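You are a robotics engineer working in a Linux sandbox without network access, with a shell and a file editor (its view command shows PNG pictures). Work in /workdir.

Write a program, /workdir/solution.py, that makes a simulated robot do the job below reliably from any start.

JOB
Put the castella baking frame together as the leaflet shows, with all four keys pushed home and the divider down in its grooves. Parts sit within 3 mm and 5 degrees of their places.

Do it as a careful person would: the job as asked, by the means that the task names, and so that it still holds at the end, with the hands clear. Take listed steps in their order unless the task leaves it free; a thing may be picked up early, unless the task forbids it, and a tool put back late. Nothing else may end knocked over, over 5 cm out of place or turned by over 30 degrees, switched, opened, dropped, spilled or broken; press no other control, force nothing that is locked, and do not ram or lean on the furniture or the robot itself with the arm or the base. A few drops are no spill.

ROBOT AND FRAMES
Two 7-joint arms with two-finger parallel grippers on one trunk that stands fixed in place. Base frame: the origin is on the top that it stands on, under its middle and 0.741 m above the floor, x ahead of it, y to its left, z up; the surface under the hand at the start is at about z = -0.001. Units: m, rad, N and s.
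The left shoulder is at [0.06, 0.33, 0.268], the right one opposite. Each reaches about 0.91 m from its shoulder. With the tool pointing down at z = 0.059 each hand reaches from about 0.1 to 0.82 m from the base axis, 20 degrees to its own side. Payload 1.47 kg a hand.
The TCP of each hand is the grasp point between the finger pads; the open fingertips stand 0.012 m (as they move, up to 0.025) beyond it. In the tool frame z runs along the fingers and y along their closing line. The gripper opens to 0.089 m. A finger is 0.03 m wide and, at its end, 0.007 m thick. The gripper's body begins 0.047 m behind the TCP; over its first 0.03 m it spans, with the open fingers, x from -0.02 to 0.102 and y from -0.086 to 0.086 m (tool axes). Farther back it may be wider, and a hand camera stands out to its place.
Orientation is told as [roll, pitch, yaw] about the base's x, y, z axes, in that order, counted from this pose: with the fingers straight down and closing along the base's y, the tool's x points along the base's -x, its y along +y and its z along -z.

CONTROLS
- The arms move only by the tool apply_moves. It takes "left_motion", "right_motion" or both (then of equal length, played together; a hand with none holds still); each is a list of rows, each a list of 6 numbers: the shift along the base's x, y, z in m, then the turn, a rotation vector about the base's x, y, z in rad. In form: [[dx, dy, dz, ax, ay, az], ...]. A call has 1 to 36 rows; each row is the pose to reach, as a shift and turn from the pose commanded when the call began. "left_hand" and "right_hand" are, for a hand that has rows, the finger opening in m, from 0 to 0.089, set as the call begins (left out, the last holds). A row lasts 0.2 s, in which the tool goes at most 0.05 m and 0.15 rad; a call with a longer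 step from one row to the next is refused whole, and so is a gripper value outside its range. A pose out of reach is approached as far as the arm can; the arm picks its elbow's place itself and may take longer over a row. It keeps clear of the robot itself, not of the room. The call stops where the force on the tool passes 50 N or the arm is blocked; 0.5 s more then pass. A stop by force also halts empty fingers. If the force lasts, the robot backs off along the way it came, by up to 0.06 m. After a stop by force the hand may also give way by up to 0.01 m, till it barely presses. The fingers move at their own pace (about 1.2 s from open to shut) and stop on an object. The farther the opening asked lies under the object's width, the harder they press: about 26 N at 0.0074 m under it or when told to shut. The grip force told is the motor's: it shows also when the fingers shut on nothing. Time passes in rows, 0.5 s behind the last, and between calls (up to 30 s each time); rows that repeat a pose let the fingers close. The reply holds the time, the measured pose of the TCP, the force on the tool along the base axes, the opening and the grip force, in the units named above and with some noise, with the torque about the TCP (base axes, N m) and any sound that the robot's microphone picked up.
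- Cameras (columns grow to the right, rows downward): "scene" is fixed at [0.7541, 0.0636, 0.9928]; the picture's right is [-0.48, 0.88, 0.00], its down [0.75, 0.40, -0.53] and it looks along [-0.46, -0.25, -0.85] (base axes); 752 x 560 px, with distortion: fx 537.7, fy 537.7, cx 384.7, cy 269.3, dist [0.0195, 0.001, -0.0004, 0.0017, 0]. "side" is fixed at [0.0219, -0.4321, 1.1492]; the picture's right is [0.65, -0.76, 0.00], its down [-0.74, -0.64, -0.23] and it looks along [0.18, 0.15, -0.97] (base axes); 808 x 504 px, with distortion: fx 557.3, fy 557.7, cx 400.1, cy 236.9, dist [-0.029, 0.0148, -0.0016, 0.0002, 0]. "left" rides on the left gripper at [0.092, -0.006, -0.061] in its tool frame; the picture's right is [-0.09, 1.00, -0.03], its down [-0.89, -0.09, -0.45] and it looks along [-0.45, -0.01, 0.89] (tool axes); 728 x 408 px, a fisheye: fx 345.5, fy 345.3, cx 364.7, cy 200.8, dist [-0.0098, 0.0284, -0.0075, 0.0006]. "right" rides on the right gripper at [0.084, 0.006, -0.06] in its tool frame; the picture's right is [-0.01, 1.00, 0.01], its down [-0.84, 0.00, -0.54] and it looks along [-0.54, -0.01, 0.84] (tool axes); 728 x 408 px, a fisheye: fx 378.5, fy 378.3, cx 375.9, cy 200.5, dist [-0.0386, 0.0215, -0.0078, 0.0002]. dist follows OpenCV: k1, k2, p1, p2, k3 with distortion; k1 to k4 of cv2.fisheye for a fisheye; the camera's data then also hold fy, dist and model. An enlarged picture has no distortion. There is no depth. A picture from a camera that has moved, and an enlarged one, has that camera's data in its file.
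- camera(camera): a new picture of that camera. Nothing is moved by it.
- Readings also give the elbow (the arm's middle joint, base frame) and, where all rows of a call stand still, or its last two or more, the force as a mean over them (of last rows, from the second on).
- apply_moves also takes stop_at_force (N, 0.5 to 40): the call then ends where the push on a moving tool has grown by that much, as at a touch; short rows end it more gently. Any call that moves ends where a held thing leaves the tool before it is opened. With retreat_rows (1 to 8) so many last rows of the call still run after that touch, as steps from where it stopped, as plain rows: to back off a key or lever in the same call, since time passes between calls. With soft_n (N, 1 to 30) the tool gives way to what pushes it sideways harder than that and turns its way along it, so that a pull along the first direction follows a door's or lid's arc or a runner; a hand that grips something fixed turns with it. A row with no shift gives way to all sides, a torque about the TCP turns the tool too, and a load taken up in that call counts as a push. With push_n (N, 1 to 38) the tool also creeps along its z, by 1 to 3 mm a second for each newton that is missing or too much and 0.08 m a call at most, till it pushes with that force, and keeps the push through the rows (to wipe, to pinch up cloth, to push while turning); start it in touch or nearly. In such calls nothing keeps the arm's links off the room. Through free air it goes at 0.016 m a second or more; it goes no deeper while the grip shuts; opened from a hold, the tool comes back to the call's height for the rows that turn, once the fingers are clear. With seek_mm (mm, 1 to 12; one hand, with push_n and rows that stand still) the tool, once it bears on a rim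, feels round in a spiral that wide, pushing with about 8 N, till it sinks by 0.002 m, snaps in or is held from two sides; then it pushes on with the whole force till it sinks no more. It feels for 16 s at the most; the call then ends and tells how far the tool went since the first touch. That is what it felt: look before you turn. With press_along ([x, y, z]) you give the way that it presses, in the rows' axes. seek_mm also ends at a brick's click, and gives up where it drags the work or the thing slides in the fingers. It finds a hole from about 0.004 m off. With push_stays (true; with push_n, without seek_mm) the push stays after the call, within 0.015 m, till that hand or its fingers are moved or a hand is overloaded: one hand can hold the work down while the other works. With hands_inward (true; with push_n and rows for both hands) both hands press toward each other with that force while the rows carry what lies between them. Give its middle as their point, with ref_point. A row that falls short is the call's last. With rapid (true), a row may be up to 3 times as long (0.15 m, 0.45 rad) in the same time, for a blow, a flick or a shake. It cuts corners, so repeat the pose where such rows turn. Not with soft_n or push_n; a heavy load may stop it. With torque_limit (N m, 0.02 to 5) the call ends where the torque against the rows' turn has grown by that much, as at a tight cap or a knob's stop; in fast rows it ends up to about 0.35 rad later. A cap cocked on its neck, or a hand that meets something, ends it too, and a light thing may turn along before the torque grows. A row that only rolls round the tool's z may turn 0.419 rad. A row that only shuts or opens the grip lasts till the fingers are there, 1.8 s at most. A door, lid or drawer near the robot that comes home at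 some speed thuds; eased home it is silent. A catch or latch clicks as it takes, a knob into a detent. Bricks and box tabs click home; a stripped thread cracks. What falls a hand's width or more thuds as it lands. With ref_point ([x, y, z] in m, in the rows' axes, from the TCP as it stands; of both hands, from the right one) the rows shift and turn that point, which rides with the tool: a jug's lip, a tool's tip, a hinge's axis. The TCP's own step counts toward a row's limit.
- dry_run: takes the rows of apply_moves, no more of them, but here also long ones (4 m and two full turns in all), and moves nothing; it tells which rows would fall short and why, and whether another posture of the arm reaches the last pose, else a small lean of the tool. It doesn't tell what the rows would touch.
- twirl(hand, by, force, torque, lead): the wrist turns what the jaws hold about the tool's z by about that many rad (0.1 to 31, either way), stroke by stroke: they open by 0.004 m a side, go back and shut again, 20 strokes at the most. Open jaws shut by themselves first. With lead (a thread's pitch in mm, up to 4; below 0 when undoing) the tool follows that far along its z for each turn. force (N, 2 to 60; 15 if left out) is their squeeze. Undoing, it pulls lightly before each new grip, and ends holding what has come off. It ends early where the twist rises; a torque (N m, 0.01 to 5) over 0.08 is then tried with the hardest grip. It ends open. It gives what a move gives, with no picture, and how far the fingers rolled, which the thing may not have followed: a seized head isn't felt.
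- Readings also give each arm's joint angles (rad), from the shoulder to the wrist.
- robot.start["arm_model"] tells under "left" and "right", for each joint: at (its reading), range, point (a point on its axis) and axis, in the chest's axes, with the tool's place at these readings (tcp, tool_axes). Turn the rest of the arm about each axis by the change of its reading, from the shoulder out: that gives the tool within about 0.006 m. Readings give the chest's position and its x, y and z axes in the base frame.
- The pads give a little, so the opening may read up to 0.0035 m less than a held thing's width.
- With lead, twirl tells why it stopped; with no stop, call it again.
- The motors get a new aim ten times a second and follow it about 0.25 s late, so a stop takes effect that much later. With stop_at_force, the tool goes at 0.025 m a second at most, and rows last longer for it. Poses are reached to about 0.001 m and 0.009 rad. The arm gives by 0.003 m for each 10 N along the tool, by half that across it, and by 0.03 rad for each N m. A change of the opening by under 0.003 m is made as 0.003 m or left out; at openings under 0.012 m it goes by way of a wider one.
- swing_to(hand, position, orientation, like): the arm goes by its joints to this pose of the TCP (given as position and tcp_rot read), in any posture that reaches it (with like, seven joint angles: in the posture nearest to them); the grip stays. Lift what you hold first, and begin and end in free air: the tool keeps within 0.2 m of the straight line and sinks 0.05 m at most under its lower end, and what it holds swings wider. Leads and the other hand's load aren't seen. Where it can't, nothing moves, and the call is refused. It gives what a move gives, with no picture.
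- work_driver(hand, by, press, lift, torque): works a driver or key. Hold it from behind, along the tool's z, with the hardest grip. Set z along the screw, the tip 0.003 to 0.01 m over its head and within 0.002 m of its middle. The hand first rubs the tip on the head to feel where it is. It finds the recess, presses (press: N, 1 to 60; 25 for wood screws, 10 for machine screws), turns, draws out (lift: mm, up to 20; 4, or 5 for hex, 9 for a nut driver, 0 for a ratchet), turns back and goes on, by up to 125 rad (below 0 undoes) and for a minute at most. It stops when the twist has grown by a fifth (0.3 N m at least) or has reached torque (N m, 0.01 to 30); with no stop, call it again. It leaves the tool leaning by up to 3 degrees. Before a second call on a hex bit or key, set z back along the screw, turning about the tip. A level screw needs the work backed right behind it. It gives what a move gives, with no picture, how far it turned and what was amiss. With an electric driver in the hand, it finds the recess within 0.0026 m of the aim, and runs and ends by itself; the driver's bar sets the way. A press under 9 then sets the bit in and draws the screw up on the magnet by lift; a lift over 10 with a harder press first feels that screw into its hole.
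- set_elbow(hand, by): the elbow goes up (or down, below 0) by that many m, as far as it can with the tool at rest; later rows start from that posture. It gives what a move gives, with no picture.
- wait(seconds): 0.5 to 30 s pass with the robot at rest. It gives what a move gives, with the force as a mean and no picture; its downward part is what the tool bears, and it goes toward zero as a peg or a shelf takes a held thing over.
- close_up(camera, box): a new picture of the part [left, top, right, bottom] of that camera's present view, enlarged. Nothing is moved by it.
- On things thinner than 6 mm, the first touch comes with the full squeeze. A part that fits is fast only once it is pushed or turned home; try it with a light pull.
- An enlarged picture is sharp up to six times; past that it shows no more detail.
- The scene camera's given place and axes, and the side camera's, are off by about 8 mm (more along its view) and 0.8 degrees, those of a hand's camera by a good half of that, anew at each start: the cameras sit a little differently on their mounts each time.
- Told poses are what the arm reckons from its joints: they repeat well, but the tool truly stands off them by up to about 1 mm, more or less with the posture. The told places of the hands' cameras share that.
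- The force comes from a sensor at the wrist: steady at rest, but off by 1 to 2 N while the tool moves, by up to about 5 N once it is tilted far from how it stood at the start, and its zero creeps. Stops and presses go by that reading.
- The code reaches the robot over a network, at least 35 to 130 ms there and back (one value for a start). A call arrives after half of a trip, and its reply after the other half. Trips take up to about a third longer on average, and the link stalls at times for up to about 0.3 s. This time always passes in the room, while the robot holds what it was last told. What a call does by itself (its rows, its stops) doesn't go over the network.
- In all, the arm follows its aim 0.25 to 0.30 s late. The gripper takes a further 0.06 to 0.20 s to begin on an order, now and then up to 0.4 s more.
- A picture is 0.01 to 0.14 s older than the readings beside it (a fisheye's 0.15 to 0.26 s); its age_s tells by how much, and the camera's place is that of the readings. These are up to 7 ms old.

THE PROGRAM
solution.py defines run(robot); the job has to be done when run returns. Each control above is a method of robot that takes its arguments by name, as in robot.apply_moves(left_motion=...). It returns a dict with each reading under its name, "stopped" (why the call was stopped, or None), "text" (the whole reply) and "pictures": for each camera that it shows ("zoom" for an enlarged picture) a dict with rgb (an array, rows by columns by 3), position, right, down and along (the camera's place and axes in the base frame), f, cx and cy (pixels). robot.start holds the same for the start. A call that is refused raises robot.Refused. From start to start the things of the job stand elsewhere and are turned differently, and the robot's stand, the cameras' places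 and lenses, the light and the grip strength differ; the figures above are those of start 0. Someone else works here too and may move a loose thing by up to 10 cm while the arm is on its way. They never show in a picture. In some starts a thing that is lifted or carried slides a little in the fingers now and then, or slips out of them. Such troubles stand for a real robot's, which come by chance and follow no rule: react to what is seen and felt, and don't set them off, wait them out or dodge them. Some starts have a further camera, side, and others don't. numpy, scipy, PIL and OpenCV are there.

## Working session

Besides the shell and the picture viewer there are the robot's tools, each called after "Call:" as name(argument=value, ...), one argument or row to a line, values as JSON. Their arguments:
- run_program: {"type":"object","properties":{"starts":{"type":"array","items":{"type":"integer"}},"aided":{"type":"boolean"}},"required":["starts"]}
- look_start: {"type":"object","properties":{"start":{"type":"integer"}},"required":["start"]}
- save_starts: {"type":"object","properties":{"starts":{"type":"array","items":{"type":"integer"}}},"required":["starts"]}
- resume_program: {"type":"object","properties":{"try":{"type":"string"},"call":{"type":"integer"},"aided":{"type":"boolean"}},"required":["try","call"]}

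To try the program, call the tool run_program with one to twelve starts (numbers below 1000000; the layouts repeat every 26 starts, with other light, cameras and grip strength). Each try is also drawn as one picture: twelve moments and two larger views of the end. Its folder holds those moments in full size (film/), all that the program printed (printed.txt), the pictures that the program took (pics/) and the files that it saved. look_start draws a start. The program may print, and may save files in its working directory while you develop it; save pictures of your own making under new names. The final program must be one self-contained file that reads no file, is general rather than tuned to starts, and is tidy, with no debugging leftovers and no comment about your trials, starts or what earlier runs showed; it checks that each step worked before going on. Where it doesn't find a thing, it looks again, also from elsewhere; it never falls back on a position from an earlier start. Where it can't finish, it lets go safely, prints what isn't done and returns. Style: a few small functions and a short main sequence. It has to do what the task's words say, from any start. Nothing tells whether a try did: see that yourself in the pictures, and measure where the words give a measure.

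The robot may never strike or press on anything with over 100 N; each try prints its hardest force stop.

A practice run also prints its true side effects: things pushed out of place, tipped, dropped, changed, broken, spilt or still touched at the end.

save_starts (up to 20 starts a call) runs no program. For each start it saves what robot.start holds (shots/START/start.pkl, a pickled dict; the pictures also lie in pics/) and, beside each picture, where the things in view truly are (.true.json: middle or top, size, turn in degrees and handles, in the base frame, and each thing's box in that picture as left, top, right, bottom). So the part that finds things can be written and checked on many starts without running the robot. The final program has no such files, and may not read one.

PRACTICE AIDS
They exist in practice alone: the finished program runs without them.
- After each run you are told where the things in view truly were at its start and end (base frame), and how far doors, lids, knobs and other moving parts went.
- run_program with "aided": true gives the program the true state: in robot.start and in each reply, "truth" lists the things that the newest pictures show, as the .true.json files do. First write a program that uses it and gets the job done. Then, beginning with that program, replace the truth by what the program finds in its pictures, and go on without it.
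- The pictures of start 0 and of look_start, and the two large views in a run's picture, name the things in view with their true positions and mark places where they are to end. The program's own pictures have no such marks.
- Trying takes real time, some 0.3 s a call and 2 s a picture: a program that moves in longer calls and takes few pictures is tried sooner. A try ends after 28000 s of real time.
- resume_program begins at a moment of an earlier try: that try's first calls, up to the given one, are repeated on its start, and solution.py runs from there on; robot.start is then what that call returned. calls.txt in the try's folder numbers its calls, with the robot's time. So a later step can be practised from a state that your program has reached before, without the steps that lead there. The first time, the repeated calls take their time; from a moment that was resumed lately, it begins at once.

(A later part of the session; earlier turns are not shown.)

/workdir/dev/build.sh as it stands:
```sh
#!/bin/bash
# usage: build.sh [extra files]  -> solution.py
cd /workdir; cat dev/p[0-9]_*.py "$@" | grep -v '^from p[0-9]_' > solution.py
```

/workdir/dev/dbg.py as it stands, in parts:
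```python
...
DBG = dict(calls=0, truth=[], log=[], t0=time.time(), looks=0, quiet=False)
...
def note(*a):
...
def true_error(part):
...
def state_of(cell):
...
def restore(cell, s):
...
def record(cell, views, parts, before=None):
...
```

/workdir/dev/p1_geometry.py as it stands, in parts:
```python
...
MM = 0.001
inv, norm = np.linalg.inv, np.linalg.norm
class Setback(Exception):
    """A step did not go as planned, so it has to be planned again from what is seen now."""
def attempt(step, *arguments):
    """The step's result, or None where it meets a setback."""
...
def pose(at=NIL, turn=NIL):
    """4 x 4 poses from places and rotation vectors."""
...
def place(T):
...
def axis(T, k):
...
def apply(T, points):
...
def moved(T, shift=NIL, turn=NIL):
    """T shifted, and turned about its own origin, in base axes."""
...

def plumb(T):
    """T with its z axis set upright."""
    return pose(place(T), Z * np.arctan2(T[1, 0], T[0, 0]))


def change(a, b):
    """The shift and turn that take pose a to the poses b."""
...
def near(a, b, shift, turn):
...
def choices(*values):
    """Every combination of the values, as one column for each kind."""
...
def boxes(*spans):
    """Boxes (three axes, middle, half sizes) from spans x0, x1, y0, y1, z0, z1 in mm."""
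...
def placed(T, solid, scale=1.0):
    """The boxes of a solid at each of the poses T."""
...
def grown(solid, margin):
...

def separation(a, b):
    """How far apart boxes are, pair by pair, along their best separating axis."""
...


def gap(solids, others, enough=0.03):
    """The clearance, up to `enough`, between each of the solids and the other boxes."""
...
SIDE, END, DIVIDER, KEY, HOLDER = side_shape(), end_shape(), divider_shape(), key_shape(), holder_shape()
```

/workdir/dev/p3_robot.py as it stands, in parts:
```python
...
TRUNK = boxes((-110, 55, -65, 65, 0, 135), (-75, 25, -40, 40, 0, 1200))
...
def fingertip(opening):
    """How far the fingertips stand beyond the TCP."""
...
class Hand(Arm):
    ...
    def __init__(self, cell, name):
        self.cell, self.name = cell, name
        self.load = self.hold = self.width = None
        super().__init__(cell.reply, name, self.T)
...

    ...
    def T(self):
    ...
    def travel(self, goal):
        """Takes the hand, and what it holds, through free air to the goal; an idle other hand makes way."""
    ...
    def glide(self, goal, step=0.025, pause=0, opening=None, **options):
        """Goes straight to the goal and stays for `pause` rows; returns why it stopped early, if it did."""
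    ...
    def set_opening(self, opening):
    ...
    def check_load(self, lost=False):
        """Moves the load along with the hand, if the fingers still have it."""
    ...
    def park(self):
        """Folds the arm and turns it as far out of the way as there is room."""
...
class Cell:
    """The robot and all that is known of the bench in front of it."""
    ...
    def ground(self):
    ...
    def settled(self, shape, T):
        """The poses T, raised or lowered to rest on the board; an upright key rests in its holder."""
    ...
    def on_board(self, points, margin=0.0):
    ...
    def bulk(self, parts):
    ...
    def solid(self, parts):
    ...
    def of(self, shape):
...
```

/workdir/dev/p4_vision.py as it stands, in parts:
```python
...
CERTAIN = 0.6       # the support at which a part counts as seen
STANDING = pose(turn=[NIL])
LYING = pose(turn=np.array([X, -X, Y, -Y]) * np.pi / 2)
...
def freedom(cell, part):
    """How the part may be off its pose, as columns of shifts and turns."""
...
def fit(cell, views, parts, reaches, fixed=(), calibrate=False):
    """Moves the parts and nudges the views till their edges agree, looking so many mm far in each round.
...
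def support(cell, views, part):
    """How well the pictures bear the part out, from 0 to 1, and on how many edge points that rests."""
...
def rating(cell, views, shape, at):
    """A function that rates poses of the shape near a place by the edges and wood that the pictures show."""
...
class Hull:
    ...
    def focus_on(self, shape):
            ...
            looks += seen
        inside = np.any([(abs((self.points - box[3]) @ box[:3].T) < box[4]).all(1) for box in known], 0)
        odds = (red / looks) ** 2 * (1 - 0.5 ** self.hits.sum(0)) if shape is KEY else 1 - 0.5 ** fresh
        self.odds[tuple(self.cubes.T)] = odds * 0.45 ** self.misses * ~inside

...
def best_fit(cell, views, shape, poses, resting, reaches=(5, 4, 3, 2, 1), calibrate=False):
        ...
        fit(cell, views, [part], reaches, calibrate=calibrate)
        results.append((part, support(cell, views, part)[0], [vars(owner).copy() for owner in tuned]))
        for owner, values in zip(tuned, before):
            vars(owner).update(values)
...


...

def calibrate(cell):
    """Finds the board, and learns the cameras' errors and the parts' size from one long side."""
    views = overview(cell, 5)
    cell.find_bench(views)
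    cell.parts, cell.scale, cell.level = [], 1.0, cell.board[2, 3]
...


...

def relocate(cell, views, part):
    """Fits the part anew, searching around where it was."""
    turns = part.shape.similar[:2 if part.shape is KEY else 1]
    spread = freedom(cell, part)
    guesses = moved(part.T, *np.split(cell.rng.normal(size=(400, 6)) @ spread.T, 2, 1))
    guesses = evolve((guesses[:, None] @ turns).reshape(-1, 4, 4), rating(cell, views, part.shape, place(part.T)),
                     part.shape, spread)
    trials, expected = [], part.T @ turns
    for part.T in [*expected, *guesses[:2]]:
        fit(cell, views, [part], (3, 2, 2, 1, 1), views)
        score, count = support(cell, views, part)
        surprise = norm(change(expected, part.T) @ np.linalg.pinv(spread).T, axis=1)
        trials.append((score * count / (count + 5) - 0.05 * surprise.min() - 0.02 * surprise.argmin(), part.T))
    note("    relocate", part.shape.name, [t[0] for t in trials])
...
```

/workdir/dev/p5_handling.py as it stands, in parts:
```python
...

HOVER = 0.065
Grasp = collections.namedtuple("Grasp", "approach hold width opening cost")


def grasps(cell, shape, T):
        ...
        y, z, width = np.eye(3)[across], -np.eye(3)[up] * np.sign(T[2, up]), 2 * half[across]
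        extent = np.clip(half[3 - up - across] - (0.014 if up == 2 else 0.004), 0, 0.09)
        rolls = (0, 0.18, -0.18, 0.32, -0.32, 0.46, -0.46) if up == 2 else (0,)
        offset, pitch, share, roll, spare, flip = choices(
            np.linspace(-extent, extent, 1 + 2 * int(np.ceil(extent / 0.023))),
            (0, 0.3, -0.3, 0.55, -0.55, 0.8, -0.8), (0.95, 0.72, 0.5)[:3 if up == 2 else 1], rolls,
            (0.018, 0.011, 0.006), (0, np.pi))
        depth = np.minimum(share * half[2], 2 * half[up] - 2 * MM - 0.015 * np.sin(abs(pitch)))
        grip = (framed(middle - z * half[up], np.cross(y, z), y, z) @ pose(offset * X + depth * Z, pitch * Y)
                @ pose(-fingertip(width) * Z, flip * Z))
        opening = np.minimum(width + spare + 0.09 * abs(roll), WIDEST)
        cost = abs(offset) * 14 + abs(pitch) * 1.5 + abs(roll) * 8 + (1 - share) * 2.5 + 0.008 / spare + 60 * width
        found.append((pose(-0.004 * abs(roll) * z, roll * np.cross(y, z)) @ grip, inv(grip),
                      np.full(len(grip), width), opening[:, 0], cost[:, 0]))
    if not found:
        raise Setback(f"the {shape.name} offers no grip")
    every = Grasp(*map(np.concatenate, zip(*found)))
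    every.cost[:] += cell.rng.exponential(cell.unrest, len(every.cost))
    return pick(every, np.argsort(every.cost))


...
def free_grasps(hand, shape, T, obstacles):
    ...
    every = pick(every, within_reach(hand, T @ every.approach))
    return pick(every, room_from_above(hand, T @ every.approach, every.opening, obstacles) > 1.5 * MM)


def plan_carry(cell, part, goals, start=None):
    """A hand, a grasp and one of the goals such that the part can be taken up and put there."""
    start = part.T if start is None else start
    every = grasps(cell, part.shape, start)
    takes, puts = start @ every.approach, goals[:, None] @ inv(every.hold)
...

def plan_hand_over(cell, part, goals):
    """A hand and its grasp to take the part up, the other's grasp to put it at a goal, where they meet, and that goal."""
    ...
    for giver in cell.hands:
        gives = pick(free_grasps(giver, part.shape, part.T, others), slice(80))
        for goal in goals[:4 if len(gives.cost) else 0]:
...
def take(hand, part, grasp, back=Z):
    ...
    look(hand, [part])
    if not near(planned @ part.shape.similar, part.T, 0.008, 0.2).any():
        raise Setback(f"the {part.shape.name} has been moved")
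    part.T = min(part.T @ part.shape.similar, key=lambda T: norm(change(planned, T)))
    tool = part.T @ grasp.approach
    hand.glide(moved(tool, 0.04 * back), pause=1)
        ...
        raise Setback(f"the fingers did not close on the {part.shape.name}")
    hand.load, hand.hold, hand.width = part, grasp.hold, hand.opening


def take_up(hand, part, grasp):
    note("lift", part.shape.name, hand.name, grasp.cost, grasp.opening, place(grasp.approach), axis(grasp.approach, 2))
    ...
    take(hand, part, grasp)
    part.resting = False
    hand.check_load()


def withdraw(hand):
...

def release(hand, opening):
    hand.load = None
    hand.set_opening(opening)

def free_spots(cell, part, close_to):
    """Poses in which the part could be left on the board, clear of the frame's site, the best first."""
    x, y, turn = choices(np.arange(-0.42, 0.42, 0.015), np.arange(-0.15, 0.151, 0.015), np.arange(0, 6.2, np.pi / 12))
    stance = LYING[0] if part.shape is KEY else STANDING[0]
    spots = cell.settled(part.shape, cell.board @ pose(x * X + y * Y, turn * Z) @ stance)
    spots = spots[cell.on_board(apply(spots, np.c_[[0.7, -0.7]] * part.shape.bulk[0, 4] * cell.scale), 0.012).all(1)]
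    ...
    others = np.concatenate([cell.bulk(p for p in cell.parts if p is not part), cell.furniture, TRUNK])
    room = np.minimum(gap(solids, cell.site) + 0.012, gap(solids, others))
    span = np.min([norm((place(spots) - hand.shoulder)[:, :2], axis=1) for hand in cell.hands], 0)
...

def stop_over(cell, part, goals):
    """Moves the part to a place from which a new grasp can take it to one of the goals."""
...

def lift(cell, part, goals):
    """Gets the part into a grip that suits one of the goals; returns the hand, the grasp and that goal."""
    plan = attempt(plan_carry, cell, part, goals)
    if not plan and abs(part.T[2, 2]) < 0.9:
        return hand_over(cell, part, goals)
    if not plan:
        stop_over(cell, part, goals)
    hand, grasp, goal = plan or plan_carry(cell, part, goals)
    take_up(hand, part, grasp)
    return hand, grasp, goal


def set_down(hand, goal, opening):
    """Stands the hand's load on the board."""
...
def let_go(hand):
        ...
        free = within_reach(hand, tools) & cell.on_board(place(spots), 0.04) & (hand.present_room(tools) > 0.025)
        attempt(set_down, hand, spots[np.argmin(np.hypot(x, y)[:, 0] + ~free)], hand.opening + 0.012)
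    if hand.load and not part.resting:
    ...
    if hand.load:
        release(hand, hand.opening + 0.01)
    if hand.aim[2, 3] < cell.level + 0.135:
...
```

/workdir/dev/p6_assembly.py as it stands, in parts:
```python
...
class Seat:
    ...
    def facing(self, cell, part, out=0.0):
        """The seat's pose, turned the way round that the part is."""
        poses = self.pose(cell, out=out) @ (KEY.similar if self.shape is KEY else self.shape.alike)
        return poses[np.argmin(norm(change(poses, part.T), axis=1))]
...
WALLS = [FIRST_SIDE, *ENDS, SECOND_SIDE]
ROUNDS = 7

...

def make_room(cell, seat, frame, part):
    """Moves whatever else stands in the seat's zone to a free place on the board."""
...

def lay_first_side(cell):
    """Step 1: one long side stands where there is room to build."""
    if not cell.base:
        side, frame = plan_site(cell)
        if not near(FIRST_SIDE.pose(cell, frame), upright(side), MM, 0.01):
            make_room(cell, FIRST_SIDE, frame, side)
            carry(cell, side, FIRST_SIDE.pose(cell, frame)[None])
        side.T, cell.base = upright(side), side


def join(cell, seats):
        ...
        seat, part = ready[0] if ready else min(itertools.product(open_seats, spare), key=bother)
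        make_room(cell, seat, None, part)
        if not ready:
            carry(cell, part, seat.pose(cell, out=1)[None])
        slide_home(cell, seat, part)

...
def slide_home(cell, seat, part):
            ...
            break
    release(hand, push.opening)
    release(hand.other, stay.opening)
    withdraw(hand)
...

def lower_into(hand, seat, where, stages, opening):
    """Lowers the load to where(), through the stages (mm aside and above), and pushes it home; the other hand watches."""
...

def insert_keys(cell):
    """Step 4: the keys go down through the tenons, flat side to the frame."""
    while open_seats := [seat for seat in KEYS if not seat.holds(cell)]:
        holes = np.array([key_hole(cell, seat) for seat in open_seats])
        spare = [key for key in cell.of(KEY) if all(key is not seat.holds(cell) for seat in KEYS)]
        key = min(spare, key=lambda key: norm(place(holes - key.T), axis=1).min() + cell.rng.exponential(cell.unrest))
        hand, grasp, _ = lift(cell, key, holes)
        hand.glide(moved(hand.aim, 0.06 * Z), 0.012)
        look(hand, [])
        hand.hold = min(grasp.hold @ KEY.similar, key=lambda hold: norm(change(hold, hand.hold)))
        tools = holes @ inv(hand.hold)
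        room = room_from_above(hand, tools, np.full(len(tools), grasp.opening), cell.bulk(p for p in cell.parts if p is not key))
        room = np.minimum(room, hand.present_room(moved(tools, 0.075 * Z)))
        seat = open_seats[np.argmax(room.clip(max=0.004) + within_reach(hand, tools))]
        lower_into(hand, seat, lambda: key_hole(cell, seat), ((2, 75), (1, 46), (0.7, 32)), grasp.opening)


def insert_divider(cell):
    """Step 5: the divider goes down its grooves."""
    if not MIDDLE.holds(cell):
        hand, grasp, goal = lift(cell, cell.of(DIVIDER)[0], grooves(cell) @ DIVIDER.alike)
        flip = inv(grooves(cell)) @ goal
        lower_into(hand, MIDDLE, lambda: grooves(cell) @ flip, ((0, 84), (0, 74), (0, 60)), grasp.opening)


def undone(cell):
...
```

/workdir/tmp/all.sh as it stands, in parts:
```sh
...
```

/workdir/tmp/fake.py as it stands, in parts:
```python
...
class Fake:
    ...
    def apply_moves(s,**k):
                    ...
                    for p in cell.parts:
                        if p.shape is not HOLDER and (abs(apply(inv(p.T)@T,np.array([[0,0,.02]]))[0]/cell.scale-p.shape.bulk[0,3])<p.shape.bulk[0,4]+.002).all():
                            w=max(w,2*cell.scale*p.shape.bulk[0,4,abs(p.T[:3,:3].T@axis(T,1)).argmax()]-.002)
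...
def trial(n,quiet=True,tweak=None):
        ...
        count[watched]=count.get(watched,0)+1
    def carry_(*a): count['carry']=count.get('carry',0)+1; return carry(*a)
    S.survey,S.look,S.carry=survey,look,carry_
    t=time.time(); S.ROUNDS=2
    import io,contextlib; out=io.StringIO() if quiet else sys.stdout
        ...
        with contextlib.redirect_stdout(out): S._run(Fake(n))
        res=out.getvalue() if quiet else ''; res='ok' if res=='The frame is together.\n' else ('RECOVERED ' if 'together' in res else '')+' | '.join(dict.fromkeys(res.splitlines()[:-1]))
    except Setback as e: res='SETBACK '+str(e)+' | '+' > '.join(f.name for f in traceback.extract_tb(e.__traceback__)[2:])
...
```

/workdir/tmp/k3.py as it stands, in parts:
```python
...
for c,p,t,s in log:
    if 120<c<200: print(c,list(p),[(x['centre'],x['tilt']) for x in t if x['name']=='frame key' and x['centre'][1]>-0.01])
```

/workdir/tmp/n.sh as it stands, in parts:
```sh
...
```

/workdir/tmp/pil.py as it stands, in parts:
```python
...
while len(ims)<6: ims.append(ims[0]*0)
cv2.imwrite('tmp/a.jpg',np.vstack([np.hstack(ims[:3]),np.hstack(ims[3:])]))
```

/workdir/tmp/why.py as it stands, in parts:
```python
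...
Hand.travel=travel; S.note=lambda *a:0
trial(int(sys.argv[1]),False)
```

```bash
cd /workdir && sed -i 's/120<c<200/0<c<122/' tmp/k3.py; python tmp/k3.py | grep -v '\[\]$' | tail -14; tmp/n.sh 017_start2 40 100 'site|look|relocate|moved'
```

```text
43 ['right'] [([0.174, 0.016, 0.048], 3)]
45 ['right'] [([0.174, 0.016, 0.048], 3)]
47 ['right'] [([0.174, 0.016, 0.048], 3)]
49 ['right'] [([0.174, 0.016, 0.048], 3)]
55 ['left'] [([0.174, 0.016, 0.048], 3)]
62 ['left'] [([0.174, 0.016, 0.048], 3)]
68 ['left'] [([0.174, 0.016, 0.048], 3)]
75 ['left'] [([0.174, 0.017, 0.048], 3)]
83 ['right'] [([0.174, 0.017, 0.048], 3)]
86 ['right'] [([0.174, 0.017, 0.048], 3)]
92 ['left'] [([0.203, 0.088, 0.008], 90)]
107 ['left'] [([0.203, 0.088, 0.008], 90)]
109 ['left'] [([0.203, 0.088, 0.008], 90)]
116 ['left'] [([0.203, 0.088, 0.008], 90)]
#49 lift long side left 1.59 0.0349 [0. 0. 0.03] [0. 0. -1.]
#58 grip long side 0.0172 0.0169 [0. -0.5 0.3]
#64 set down [0.01 -0.82 0.49 -4.62 -1.57 3.03]
#66 lift short end left 1.59 0.0349 [0. 0. 0.03] [0. 0. -1.]
#71 grip short end 0.0172 0.0169 [-0.2 -0.2 0.4]
#77 set down [-0.03 0.03 0.35 -2.08 1.43 3.03]
#79 joint left 6.96 [0.02 0. 0.03] [0. 0. -1.] [0.01 0. 0.03] [-0.3 0. -0.96]
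#89 grip long side 0.0172 0.0169 [-0.6 -0.2 -0.1]
#95 grip short end 0.0172 0.0169 [-0.3 -0.4 0. ]
#96 slid False [0.09 -0.51 -0.42 1.51 2.39 2.3 ] [-0.3 -0.3 0. ] [-0.2 -0.2 0.2]
#97 slid False [-0.02 -0.23 -0.32 1.95 0.44 4.3 ] [-0.3 -0.9 -0.1] [-0.7 0.4 -0.3]
#98 slid False [0.18 0.09 -0.32 1.95 0.44 4.3 ] [2. -0.5 0. ] [-2.8 0.1 0.2]
```

```bash
cd /workdir && cat > tmp/mv.py <<'EOF'
"""true moves of things between logged pictures"""
import pickle,sys,numpy as np
st,log=pickle.load(open(f'runs/{sys.argv[1]}/log.pkl','rb')); last=None
for c,p,t,s in log:
    if int(sys.argv[3])<=c<=int(sys.argv[4]):
        r=[(x['centre'],x.get('yaw'),x.get('tilt')) for x in t if sys.argv[2] in x['name']]
        if r and r!=last: print(c,*p,str(r).replace(', ',' ')); last=r
EOF
python tmp/mv.py 017_start6 holder 0 500; python tmp/mv.py 017_start6 'frame key' 225 256;  tmp/n.sh 017_start6 222 236 'site|long|short|look|relocate'
```

```text
9 left [([0.767 0.303 0.029] -171.0 0)]
234 left [([0.77 0.301 0.048] -168.0 10)]
254 left [([0.77 0.279 0.029] -177.0 0)]
285 left [([0.774 0.279 0.029] -179.0 0)]
309 left [([0.773 0.278 0.029] 179.0 0)]
229 left [([0.752 0.39 0.055] -171.0 0) ([0.762 0.33 0.055] -171.0 0) ([0.452 0.191 0.057] 14.0 0) ([0.781 0.209 0.055] -176.0 0)]
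234 left [([0.75 0.39 0.062] -170.0 10) ([0.761 0.331 0.07] -169.0 10) ([0.452 0.191 0.057] 14.0 0) ([0.779 0.209 0.112] -177.0 9)]
240 left [([0.765 0.366 0.055] 179.0 0) ([0.768 0.305 0.055] -176.0 0) ([0.452 0.191 0.057] 14.0 0) ([0.296 -0.027 0.13] -166.0 0)]
248 left [([0.765 0.366 0.055] 179.0 0) ([0.768 0.305 0.055] -176.0 0) ([0.452 0.191 0.057] 14.0 0) ([0.297 -0.024 0.057] -166.0 0)]
#224 key moved [0.5 -1.4 -0.4 -28.5 12.3 2.5] sup 0.84/79 err [-0.3 -1.8 -1.2 0.3 0. ]
#224 seated [-0.26 -0.42 -0.39 -28.45 12.34 3.97]
#224 lift key left 2.86 0.0484 [0. -0.01 0.05] [0. 0.18 -0.98]
#229 key moved [-0.5 -0.2 0. 0. 0. -54.3] sup 0.86/81 err [-0.7 0.3 -0.5 -1.1 0. ]
#232 grip key 0.016 0.0142 [-0.3 -0.2 3.6]
#234 key moved [0. 1.5 -4.3 6.5 1.8 0.1] sup 0.75/67 err [-0.1 2.1 -2.2 -0. 9. ]
```

```bash
cd /workdir && cat > tmp/e.py <<'EOF'
from ed import *
fn(P1,'plumb','''
def plumb(T):
    """T, turned as little as it takes to set one of its axes upright."""
    k = np.argmax(abs(T[2, :3]))
    return moved(T, turn=Rotation.align_vectors([Z * np.sign(T[2, k])], [axis(T, k)])[0].as_rotvec())
''')
# duplicates
sub(P4,'''        results.append((part, support(cell, views, part)[0], [vars(owner).copy() for owner in tuned]))
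''','''        taken = covered(apply(part.T, shape.inside * cell.scale), cell.solid(cell.parts)).mean()
        results.append((part, support(cell, views, part)[0] * (taken < 0.4), [vars(owner).copy() for owner in tuned]))
''')
sub(P1,'''def separation(a, b):''','''def covered(points, solid):
    """Which of the points lie in one of the boxes."""
    return sum(((abs((points - box[3]) @ box[:3].T) < box[4]).all(1) for box in solid), np.zeros(len(points))) > 0


def separation(a, b):''')
sub(P4,'''        inside = np.any([(abs((self.points - box[3]) @ box[:3].T) < box[4]).all(1) for box in known], 0)
''','')
sub(P4,"* 0.45 ** self.misses * ~inside","* 0.45 ** self.misses * ~covered(self.points, known)")
fn(P4,'relocate','''
def relocate(cell, views, part):
    """Fits the part anew, searching around where it was."""
    spread, expected, trials = freedom(cell, part), part.T, []
    guesses = moved(part.T, *np.split(cell.rng.normal(size=(600, 6)) @ spread.T, 2, 1))
    for part.T in [expected, *evolve(guesses, rating(cell, views, part.shape, place(part.T)), part.shape, spread)[:2]]:
        fit(cell, views, [part], (3, 2, 2, 1, 1), views)
        score, count = support(cell, views, part)
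        surprise = norm(np.linalg.pinv(spread) @ change(expected, part.T))
        trials.append((score * count / (count + 5) - 0.05 * surprise, part.T))
    note("    relocate", part.shape.name, [t[0] for t in trials])
    part.T = max(trials, key=lambda trial: trial[0])[1]
''')
fn(P4,'survey','''
def measure_upright_key(cell, views, key):
    """Measures how high the key stands. Its hidden shank is on the side toward the holder's middle or the frame."""
    key.resting = False
    fit(cell, views, [key], (3, 2, 2, 1), views)
    host = min(cell.of(HOLDER) + cell.of(SIDE), key=lambda part: gap(cell.bulk([key]), cell.bulk([part])))
    key.T = min(plumb(key.T) @ KEY.similar, key=lambda T: abs(apply(inv(host.T) @ T, KEY.bulk[1:, 3])[0, 1]))
    key.resting = True
    note("    key", support(cell, views, key)[0], true_error(key))


def survey(cell):
    """Finds out where every part is."""
    views = overview(cell, 4 if cell.calibrated else 5)
    if cell.calibrated:
        refit(cell, views, cell.parts)
        record(cell, views, cell.parts)
        cell.parts = [part for part in cell.parts if support(cell, views, part)[0] > CERTAIN + 0.08]
        take_stock(cell, views)
    else:
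        calibrate(cell, views)
    for key in cell.of(KEY):
        if key.T[2, 2] > 0.99:
            measure_upright_key(cell, views, key)
''')
sub(P4,'''def calibrate(cell):''','''def calibrate(cell, views):''')
sub(P4,'''    views = overview(cell, 5)
''','')
sub(P5,"if up == 2 else (0,)","if up == 2 and shape is not KEY else (0,)")
sub(P5,'''    return pick(every, room_from_above(hand, T @ every.approach, every.opening, obstacles) > 1.5 * MM)''',
'''    obstacles = np.concatenate([obstacles, placed(T, shape.bulk, hand.cell.scale)])
    return pick(every, room_from_above(hand, T @ every.approach, every.opening, obstacles) > MM)''')
sub(P5,"def plan_carry(cell, part, goals, start=None):","def plan_carry(cell, part, start, goals):")
sub(P5,'''the part can be taken up and put there."""
    start = part.T if start is None else start
''','''the part can be taken from `start` and put there."""
''')
sub(P5,"def plan_hand_over(cell, part, goals):","def plan_hand_over(cell, part, start, goals):")
sub(P5,"free_grasps(giver, part.shape, part.T, others)","free_grasps(giver, part.shape, start, others)")
sub(P5,'''    if not near(planned @ part.shape.similar, part.T, 0.008, 0.2).any():
        raise Setback(f"the {part.shape.name} has been moved")
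    part.T = min(part.T @ part.shape.similar, key=lambda T: norm(change(planned, T)))
''','''    if not near(planned, part.T, 0.008, 0.2):
        raise Setback(f"the {part.shape.name} has been moved")
''')
sub(P5,'''    stance = LYING[0] if part.shape is KEY else STANDING[0]
''','''    stance = moved(plumb(part.T), -place(part.T))
''')
fn(P5,'stop_over','''
def stop_over(cell, part, goals, planner):
    """Moves the part to a place, if there is one, from which the planner can get it to one of the goals."""
    for spot in free_spots(cell, part, goals[0])[:400:13]:
        if attempt(plan_carry, cell, part, part.T, spot[None]) and attempt(planner, cell, part, spot, goals):
            carry(cell, part, spot[None])
            break
''')
fn(P5,'hand_over','''
def hand_over(part, giver, give, receive, spot, goal):
    """One hand takes up the part and passes it to the other, which can so hold upright what had fallen over."""
    note("hand over", place(spot), place(receive.approach), axis(receive.approach, 2))
    take_up(part, giver, give, spot)
    giver.travel(spot @ inv(giver.hold))
    look(giver, [])
    take(giver.other, part, receive, -axis(part.T @ receive.approach, 2))
    release(giver, give.opening)
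    giver.glide(backed_off(giver.aim)[-1], 0.015)
    giver.park()
    return giver.other, receive, goal
''')
sub(P5,"def take_up(hand, part, grasp):","def take_up(part, hand, grasp, goal):")
sub(P5,'''    part.resting = False
    hand.check_load()
''','''    part.resting = False
    hand.check_load()
    return hand, grasp, goal
''')
fn(P5,'lift','''
def lift(cell, part, goals):
    """Gets the part into a grip that suits one of the goals; returns the hand, the grasp and that goal."""
    stands_by_itself = part.shape is not KEY or abs(part.T[2, 2]) < 0.6
    for planner, action in ((plan_carry, take_up), (plan_hand_over, hand_over)):
        plan = attempt(planner, cell, part, part.T, goals)
        if not plan and stands_by_itself and (action is hand_over or abs(part.T[2, 2]) > 0.9):
            stop_over(cell, part, goals, planner)
            plan = attempt(planner, cell, part, part.T, goals)
        if plan:
            return action(part, *plan)
    raise Setback(f"there is no way to take up the {part.shape.name}")
''')
sub(P6,"@ (KEY.similar if self.shape is KEY else self.shape.alike)","@ self.shape.alike")
fn(P6,'insert_keys','''
def insert_keys(cell):
    """Step 4: the keys go down through the tenons, flat side to the frame; fallen and far keys go first."""
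    def awkward(key):
        return min(norm(place(key.T) - hand.shoulder) for hand in cell.hands) - key.T[2, 2] / 2 + cell.rng.exponential(3 * cell.unrest)

    while open_seats := [seat for seat in KEYS if not seat.holds(cell)]:
        spare = [key for key in cell.of(KEY) if all(key is not seat.holds(cell) for seat in KEYS)]
        key = max(spare, key=awkward)
        holes = np.array([key_hole(cell, seat) for seat in open_seats])
        room = gap(placed(holes, KEY.bulk, cell.scale), cell.bulk(other for other in spare if other is not key), MM)
        hand, grasp, goal = lift(cell, key, holes[room == room.max()])
        seat = open_seats[np.argmin(norm(place(holes - goal), axis=1))]
        lower_into(hand, seat, lambda: key_hole(cell, seat), ((2, 75), (1, 46), (0.7, 32)), grasp.opening)
''')
EOF
python tmp/e.py; bash tmp/all.sh
```

```text
ok: 26
```

```bash
cd /workdir && dev/build.sh dev/dbg.py && cat > tmp/drop.py <<'EOF'
"""fake runs in which one part topples where it is lifted"""
from fake import *
import fake
def topple(cell,part,rng):
    others=np.concatenate([cell.bulk(p for p in cell.parts if p is not part),cell.furniture,TRUNK,*(h.column for h in cell.hands)])
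    for r in np.linspace(.04,.15,400):
        if part.shape is KEY:
            T=pose(place(part.T)+rng.uniform(-r,r,3),Z*rng.uniform(0,6.3))@LYING[rng.choice([0,1,0,1,3])]
            if T[2,0]<-.5: T=T@pose(turn=np.pi*Z)
        else:
            s=rng.choice([-1,1]); T=moved(part.T@pose(-s*.044*Y,s*X*np.pi/2),rng.uniform(-1,1,3)*(r-.03),Z*rng.normal(0,r*3))
        T=cell.settled(part.shape,T)
        if gap(placed(T,part.shape.bulk,cell.scale),others)>0 and cell.on_board(place(T)[None],-.01 if part.shape is KEY else .01)[0]: return T
    return part.T
def go(n,shape,seed,quiet=True):
    rng=np.random.default_rng(seed+100*n); st=dict(k=rng.integers(4 if shape is KEY else 2 if shape is not DIVIDER else 1))
    def take_up_(part,*a):
        if part.shape is shape:
            st['k']-=1
            if st['k']==-1:
                part.T=topple(DBG['cell'],part,rng); raise Setback('fell')
        return take_up(part,*a)
    S.take_up=take_up_; print(shape.name,seed,end=' '); trial(n,quiet)
if __name__=='__main__':
    shapes=eval(os.environ.get('SH','KEY')+',')
    for a in sys.argv[1:]:
        for sh in shapes:
            if a!='-v': go(int(a),sh,int(os.environ.get('SEED',0)),'-v' not in sys.argv)
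EOF
sed -i "s/S.ROUNDS=2/S.ROUNDS=3/; s/res='ok' if res=='The frame/res='ok' if res.replace('Setback: fell.\\\\n','')=='The frame/" tmp/fake.py; time bash tmp/all.sh tmp/drop.py
```

```text
key 0 4 Setback: fell. | Setback: there is no way to take up the key. calls 171 {'carry': 4, None: 23, True: 6} cpu 9
key 0 6 Setback: fell. | Setback: there is no way to take up the key. calls 155 {'carry': 4, None: 21, True: 2} cpu 10
key 0 8 Setback: fell. | Setback: there is no way to take up the key. calls 118 {'carry': 4, None: 20} cpu 10
key 0 12 Setback: fell. | Setback: there is no way to take up the key. calls 152 {'carry': 4, None: 22, True: 4} cpu 12
key 0 16 Setback: fell. | Setback: there is no way to take up the key. calls 141 {'carry': 4, None: 21, True: 2} cpu 12
key 0 1 Setback: fell. | Setback: there is no way to take up the key. calls 168 {'carry': 4, None: 23, True: 6} cpu 11
key 0 3 Setback: fell. | Setback: there is no way to take up the key. calls 127 {'carry': 4, None: 20} cpu 9
key 0 5 Setback: fell. | Setback: there is no way to take up the key. calls 155 {'carry': 4, None: 22, True: 4} cpu 10
key 0 9 Setback: fell. | Setback: there is no way to take up the key. calls 164 {'carry': 4, None: 22, True: 4} cpu 11
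key 0 13 Setback: fell. | Setback: there is no way to take up the key. calls 154 {'carry': 4, None: 22, True: 4} cpu 10
key 0 15 Setback: fell. | Setback: there is no way to take up the key. calls 110 {'carry': 3, None: 18} cpu 11
key 0 19 Setback: fell. | Setback: there is no way to take up the key. calls 169 {'carry': 3, None: 21, True: 6} cpu 10
key 0 21 Setback: fell. | Setback: the left hand has no clear way. calls 172 {'carry': 4, None: 23, True: 6} cpu 8
key 0 25 Setback: fell. | Setback: there is no way to take up the key. calls 165 {'carry': 4, None: 22, True: 4} cpu 10
ok: 12
real	2m6.221s
user	4m6.020s
sys	0m3.776s
```

```bash
cd /workdir && cat > tmp/keys.py <<'EOF'
"""cache the state just before the keys for each layout"""
from fake import *
class Done(BaseException): pass
def stop(cell):
    for h in cell.hands: h.park()
    pickle.dump((state_of(cell),cell.site),open(f'tmp/st/{n}.pkl','wb')); raise Done
S.insert_keys=stop
for n in map(int,sys.argv[1:]):
    try: trial(n)
    except Done: print(n,'x ok x')
EOF
mkdir -p tmp/st; bash tmp/all.sh tmp/keys.py; cat > tmp/lie.py <<'EOF'
from drop import *
def load(n):
    f=Fake(n); c=Cell(f); s,c.site=pickle.load(open(f'tmp/st/{n}.pkl','rb')); restore(c,s); f.r=dict(c.reply); return c
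def plan_view(c,at,k=900,R=140,text=''):
    im=np.full((2*R,2*R,3),255,np.uint8)
    for B,col in [(c.ground[:1],(190,235,190)),(c.furniture[:1],(200,200,200)),(TRUNK,(90,90,90)),*((h.column,(90,90,90)) for h in c.hands),*((c.bulk([p])[::-1],(0,0,200) if p.shape is KEY else (80,160,220)) for p in sorted(c.parts,key=lambda p:p.shape is KEY))]:
        for b in B:
            P=b[3]+(np.array(list(itertools.product((-1,1),repeat=3)))*b[4])@b[:3]-at
            h=cv2.convexHull((R-P[:,1::-1]*k).astype(np.int32)); cv2.fillPoly(im,[h],col); cv2.polylines(im,[h],True,(0,0,0))
    cv2.putText(im,text,(3,15),0,.45,(255,0,0),1); cv2.rectangle(im,(0,0),(2*R-1,2*R-1),0); return im
if __name__=='__main__':
    ims=[]; tot=0
    for n in range(26):
        c=load(n); rng=np.random.default_rng(n); key=c.of(KEY)[rng.integers(4)]; key.T=topple(c,key,rng)
        holes=np.array([key_hole(c,s) for s in KEYS]); others=c.bulk(p for p in c.parts if p is not key)
        if not attempt(plan_carry,c,key,key.T,holes) and not attempt(plan_hand_over,c,key,key.T,holes):
            ims.append(plan_view(c,place(key.T),text=f'{n} {key.T[2,:3].round()} {[len(free_grasps(h,KEY,key.T,others).cost) for h in c.hands]}'))
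    while len(ims)%6: ims.append(ims[0]*0)
    cv2.imwrite('tmp/a.jpg',np.vstack([np.hstack(ims[i:i+6]) for i in range(0,len(ims),6)]))
EOF
python tmp/lie.py
```

```text
ok: 26
```

View /workdir/tmp/a.jpg

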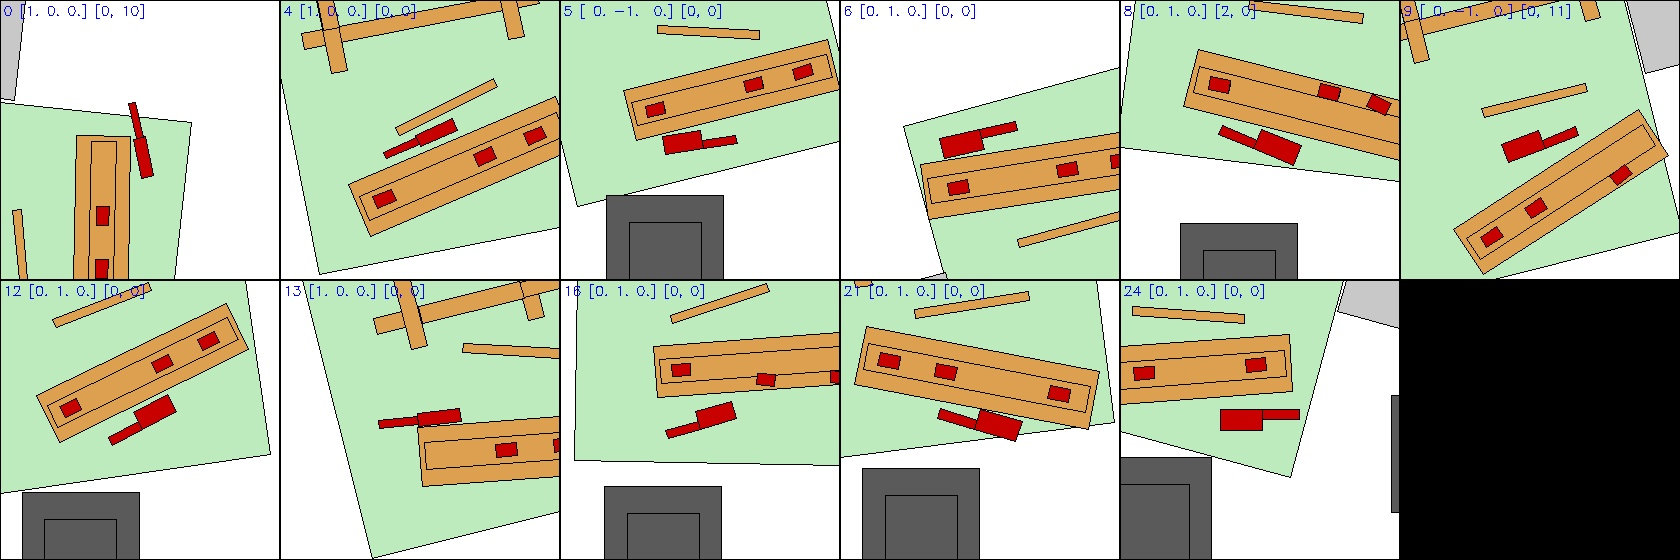

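```bash
cd /workdir && cat > tmp/e.py <<'EOF'
from ed import *
sub(P5,'''        extent = np.clip(half[3 - up - across] - (0.014 if up == 2 else 0.004), 0, 0.09)
''','''        extent = np.clip(half[3 - up - across] + (-0.014 if up == 2 else 0.005), 0, 0.09)
        offsets = np.linspace(-extent, extent, 1 + 2 * int(np.ceil(extent / (0.01 if shape is KEY else 0.023))))
''')
sub(P5,'''        offset, pitch, share, roll, spare, flip = choices(
            np.linspace(-extent, extent, 1 + 2 * int(np.ceil(extent / 0.023))),
            (0, 0.3, -0.3, 0.55, -0.55, 0.8, -0.8), (0.95, 0.72, 0.5)[:3 if up == 2 else 1], rolls,
            (0.018, 0.011, 0.006), (0, np.pi))
        depth = np.minimum(share * half[2], 2 * half[up] - 2 * MM - 0.015 * np.sin(abs(pitch)))
''','''        offset, pitch, share, roll, spare, flip = choices(offsets, (0, 0.3, -0.3, 0.55, -0.55, 0.8, -0.8), (0.95, 0.72, 0.5),
                                                          rolls, (0.018, 0.011, 0.006), (0, np.pi))
        depth = share * half[2] if up == 2 else share * (2 * half[up] - 1.4 * MM) - 0.015 * np.sin(abs(pitch))
''')
sub(P5,'''    if not found:
        raise Setback(f"the {shape.name} offers no grip")
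    every = Grasp(*map(np.concatenate, zip(*found)))
    every.cost[:] += cell.rng.exponential(cell.unrest, len(every.cost))
    return pick(every, np.argsort(every.cost))
''','''    every = Grasp(*map(np.concatenate, zip(*found)))
    every.cost[:] += cell.rng.exponential(cell.unrest, len(every.cost))
    return pick(every, np.argsort(every.cost)[:np.isfinite(every.cost).sum()])
''')
sub(P5,'''        cost = abs(offset) * 14 + abs(pitch) * 1.5 + abs(roll) * 8 + (1 - share) * 2.5 + 0.008 / spare + 60 * width
''','''        touched = (abs(apply(grip, PAD + fingertip(width) * Z) - middle) < half).all(2).sum(1, keepdims=True)
        cost = (abs(offset) * 14 + abs(pitch) * 1.5 + abs(roll) * 8 + (1 - share) * 2.5 + 0.008 / spare + 60 * width
                + np.where(touched > 9, 30 / (touched + 1), np.inf))
''')
sub(P5,'''HOVER = 0.065
''','''HOVER = 0.065
PAD = np.hstack(choices(np.arange(-14, 15, 2), 0, np.arange(-29, 0, 2))) * MM      # spots on a pad, from its tip
''')
fn(P5,'lift','''
def lift(cell, part, goals):
    """Gets the part into a grip that suits one of the goals, if it can; returns the hand, the grasp and that goal."""
    goals = (goals[:, None] @ part.shape.alike).reshape(-1, 4, 4)
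    fallen = abs(part.T[2, 2]) < 0.7
    for planner, action in ((plan_carry, take_up), (plan_hand_over, hand_over)):
        plan = attempt(planner, cell, part, part.T, goals)
        if not plan and (action is hand_over if fallen else part.shape is not KEY):
            stop_over(cell, part, goals, planner)
            plan = attempt(planner, cell, part, part.T, goals)
        if plan:
            return action(part, *plan)
    return None
''')
fn(P5,'stop_over','''
def stop_over(cell, part, goals, planner):
    """Moves the part to a place, if there is one, from which the planner can get it to one of the goals."""
    for spot in free_spots(cell, part, goals[0], 0.06)[:1000:23]:
        if (plan := attempt(plan_carry, cell, part, part.T, spot[None])) and attempt(planner, cell, part, spot, goals):
            set_down(*take_up(part, *plan))
            break
''')
sub(P5,"def free_spots(cell, part, close_to):","def free_spots(cell, part, close_to, enough=0.03):")
sub(P5,"np.minimum(gap(solids, cell.site) + 0.012, gap(solids, others))","np.minimum(gap(solids, cell.site, enough) + 0.012, gap(solids, others, enough))")
fn(P5,'carry','')
sub(P5,"def set_down(hand, goal, opening):","def set_down(hand, goal):")
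sub(P5,'''    release(hand, opening)
    withdraw(hand)''','''    release(hand)
    withdraw(hand)''')
fn(P5,'release','''
def release(hand):
    hand.load = None
    hand.set_opening(hand.loose_width)
''')
sub(P5,"hand.load, hand.hold, hand.width = part, grasp.hold, hand.opening","hand.load, hand.hold, hand.width, hand.loose_width = part, grasp.hold, hand.opening, grasp.opening")
sub(P3,"self.load = self.hold = self.width = None","self.load = self.hold = self.width = self.loose_width = None")
sub(P5,"    return hand, grasp, goal\n","    return hand, goal\n")
sub(P5,"    return giver.other, receive, goal\n","    return giver.other, goal\n")
sub(P5,"returns the hand, the grasp and that goal","returns the hand and that goal")
sub(P5,"release(giver, give.opening)","release(giver)")
sub(P5," + ~free)], hand.opening + 0.012)"," + ~free)])")
sub(P5,"release(hand, hand.opening + 0.01)","release(hand)")
sub(P6,"release(hand, push.opening)","release(hand)")
sub(P6,"release(hand.other, stay.opening)","release(hand.other)")
sub(P6,"release(hand, opening)","release(hand)")
sub(P6,"where, stages, opening):","where, stages):")
fn(P6,'make_room','''
def make_room(cell, zone, part):
    """Moves what else stands loose in the zone to free places on the board; returns whether it could."""
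    cleared = True
    for other in loose(cell):
        if other is not part and gap(cell.bulk([other]), zone) < -0.003:
            spots = free_spots(cell, other, other.T)
            spots = spots[gap(placed(spots, other.shape.bulk, cell.scale), zone) > 0]
            if len(spots) and (held := lift(cell, other, spots[:60:5])):
                set_down(*held)
            else:
                cleared = False
    return cleared


def fetch(cell, parts, goals, zone=boxes()):
    """Clears the zone and lifts the first of the parts that can be had, if need be after making room around it."""
    for margin, part in itertools.product((0, 0.07), parts):
        if margin:
            make_room(cell, grown(cell.bulk([part]), margin), part)
        if (make_room(cell, zone, part) or make_room(cell, zone, None)) and (held := lift(cell, part, goals)):
            return held
    raise Setback(f"there is no way to get the {parts[0].shape.name} to its place")
''')
fn(P6,'lay_first_side','''
def lay_first_side(cell):
    """Step 1: one long side stands where there is room to build."""
    side, frame = (cell.base, None) if cell.base else plan_site(cell)
    cell.site = np.concatenate([seat.zone(cell, frame) for seat in (*WALLS, MIDDLE)])
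    if not near(FIRST_SIDE.pose(cell, frame), upright(side), MM, 0.01):
        set_down(*fetch(cell, [side], FIRST_SIDE.pose(cell, frame)[None], FIRST_SIDE.zone(cell, frame)))
    side.T, cell.base = upright(side), side
''')
sub(P6,'''        make_room(cell, seat, None, part)
        if not ready:
            carry(cell, part, seat.pose(cell, out=1)[None])
''','''        if ready:
            make_room(cell, seat.zone(cell), part)
        else:
            set_down(*fetch(cell, [part], seat.pose(cell, out=1)[None], seat.zone(cell)))
''')
fn(P6,'insert_keys','''
def insert_keys(cell):
    """Step 4: the keys go down through the tenons, flat side to the frame; fallen and far keys go first."""
    def ease(key):
        return key.T[2, 2] / 2 - min(norm(place(key.T) - hand.shoulder) for hand in cell.hands) + cell.rng.exponential(3 * cell.unrest)

    while open_seats := [seat for seat in KEYS if not seat.holds(cell)]:
        spare = [key for key in cell.of(KEY) if all(key is not seat.holds(cell) for seat in KEYS)]
        holes = np.array([key_hole(cell, seat) for seat in open_seats])
        stuck = [key for key in spare if gap(placed(holes, KEY.bulk, cell.scale), cell.bulk([key])).min() < 0]
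        hand, goal = fetch(cell, sorted(stuck or spare, key=ease), holes)
        seat = open_seats[np.argmin(norm(place(holes - goal), axis=1))]
        lower_into(hand, seat, lambda: key_hole(cell, seat), ((2, 75), (1, 46), (0.7, 32)))
''')
fn(P6,'insert_divider','''
def insert_divider(cell):
    """Step 5: the divider goes down its grooves."""
    if not MIDDLE.holds(cell):
        hand, goal = fetch(cell, cell.of(DIVIDER), grooves(cell)[None])
        flip = inv(grooves(cell)) @ goal
        lower_into(hand, MIDDLE, lambda: grooves(cell) @ flip, ((0, 84), (0, 74), (0, 60)))
''')
sub('tmp/fake.py',"return carry(*a)","return set_down(*a)")
sub('tmp/fake.py',"S.survey,S.look,S.carry=","S.survey,S.look,S.set_down=")
EOF
python tmp/e.py; time bash tmp/all.sh tmp/drop.py
```

```text
key 0 0 Setback: fell. | Setback: the fingers did not close on the key. calls 197 {None: 25, 'carry': 4, True: 6} cpu 9
key 0 12 Setback: fell. | Setback: the fingers did not close on the key. calls 174 {None: 24, 'carry': 4, True: 4} cpu 13
key 0 14 Setback: fell. | Setback: the fingers did not close on the key. calls 135 {None: 22, 'carry': 4} cpu 13
key 0 16 Setback: fell. | Setback: the fingers did not close on the key. calls 155 {None: 23, 'carry': 4, True: 2} cpu 16
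key 0 18 Setback: fell. | Setback: the fingers did not close on the key. calls 191 {None: 25, 'carry': 4, True: 6} cpu 12
key 0 20 Setback: fell. | Setback: the fingers did not close on the key. calls 130 {None: 20, 'carry': 3} cpu 11
key 0 1 Setback: fell. | Setback: the fingers did not close on the key. calls 189 {None: 25, 'carry': 4, True: 6} cpu 12
key 0 5 Setback: fell. | Setback: the fingers did not close on the key. calls 173 {None: 24, 'carry': 4, True: 4} cpu 11
key 0 7 Setback: fell. | Setback: the fingers did not close on the key. calls 148 {None: 22, 'carry': 4} cpu 15
key 0 19 Setback: fell. | Setback: the fingers did not close on the key. calls 184 {None: 23, 'carry': 3, True: 6} cpu 11
key 0 21 Setback: fell. | Setback: the left hand has no clear way. calls 176 {None: 23, 'carry': 4, True: 6} cpu 12
key 0 23 Setback: fell. | Setback: the fingers did not close on the key. calls 152 {None: 23, 'carry': 4, True: 2} cpu 9
ok: 14
real	3m5.708s
user	5m28.161s
sys	0m9.697s
```

```bash
cd /workdir && cat > tmp/e.py <<'EOF'
from ed import *
sub('tmp/fake.py',"(abs(apply(inv(p.T)@T,np.array([[0,0,.02]]))[0]/cell.scale-p.shape.bulk[0,3])<p.shape.bulk[0,4]+.002).all():","(abs(apply(inv(p.T)@T,PAD+.024*Z)/cell.scale-p.shape.bulk[0,3])<p.shape.bulk[0,4]).all(1).any():")
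EOF
python tmp/e.py; time bash tmp/all.sh tmp/drop.py
```

```text
/tmp/sol_5170.py:421: RuntimeWarning: invalid value encountered in sqrt
  return np.sqrt(0.055 ** 2 - (opening / 2 - 0.009) ** 2) - 0.030
key 0 21 Setback: fell. | Setback: the left hand has no clear way. calls 176 {None: 23, 'carry': 4, True: 6} cpu 12
ok: 25
real	3m0.997s
user	5m22.470s
sys	0m9.232s
```

```bash
cd /workdir && sed -i 's/^ROUNDS = 7/ROUNDS = 9/' dev/p6_assembly.py && dev/build.sh dev/dbg.py && sed 's/^from fake import/from drop import/; s/^trial(int(sys.argv\[1\]),False)/go(int(sys.argv[1]),eval(sys.argv[2]),int(sys.argv[3]),False)/' tmp/why.py > tmp/whyd.py && python tmp/whyd.py 21 KEY 0
```

```text
key 0 Setback: fell.
the left hand has no clear way run insert_keys fetch lift hand_over take_up_ take_up take travel
left from [0.29 0.09 0.18] [ 0.  0. -1.] [ 0.81 -0.41 -0.    2.59 -0.    0.96 -0.64] room [30.] board [ 0.21 -0.12  0.17]
left to [ 0.17 -0.23  0.1 ] [-0.14 -0.26 -0.96] [1.34 0.36 0.   2.03 0.39 0.56 2.09] room [-6.68] board [0.37 0.18 0.1 ]
other [ 0.35 -0.39  0.37] [ 0.  0. -1.] angles [ 0.81 -0.41 -0.    2.59 -0.    0.96 -0.64]
   0.12 other [ 30.  30.  30.  30.  30.  30.  30.  30.  30.  30.  11. -13.] 11
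```

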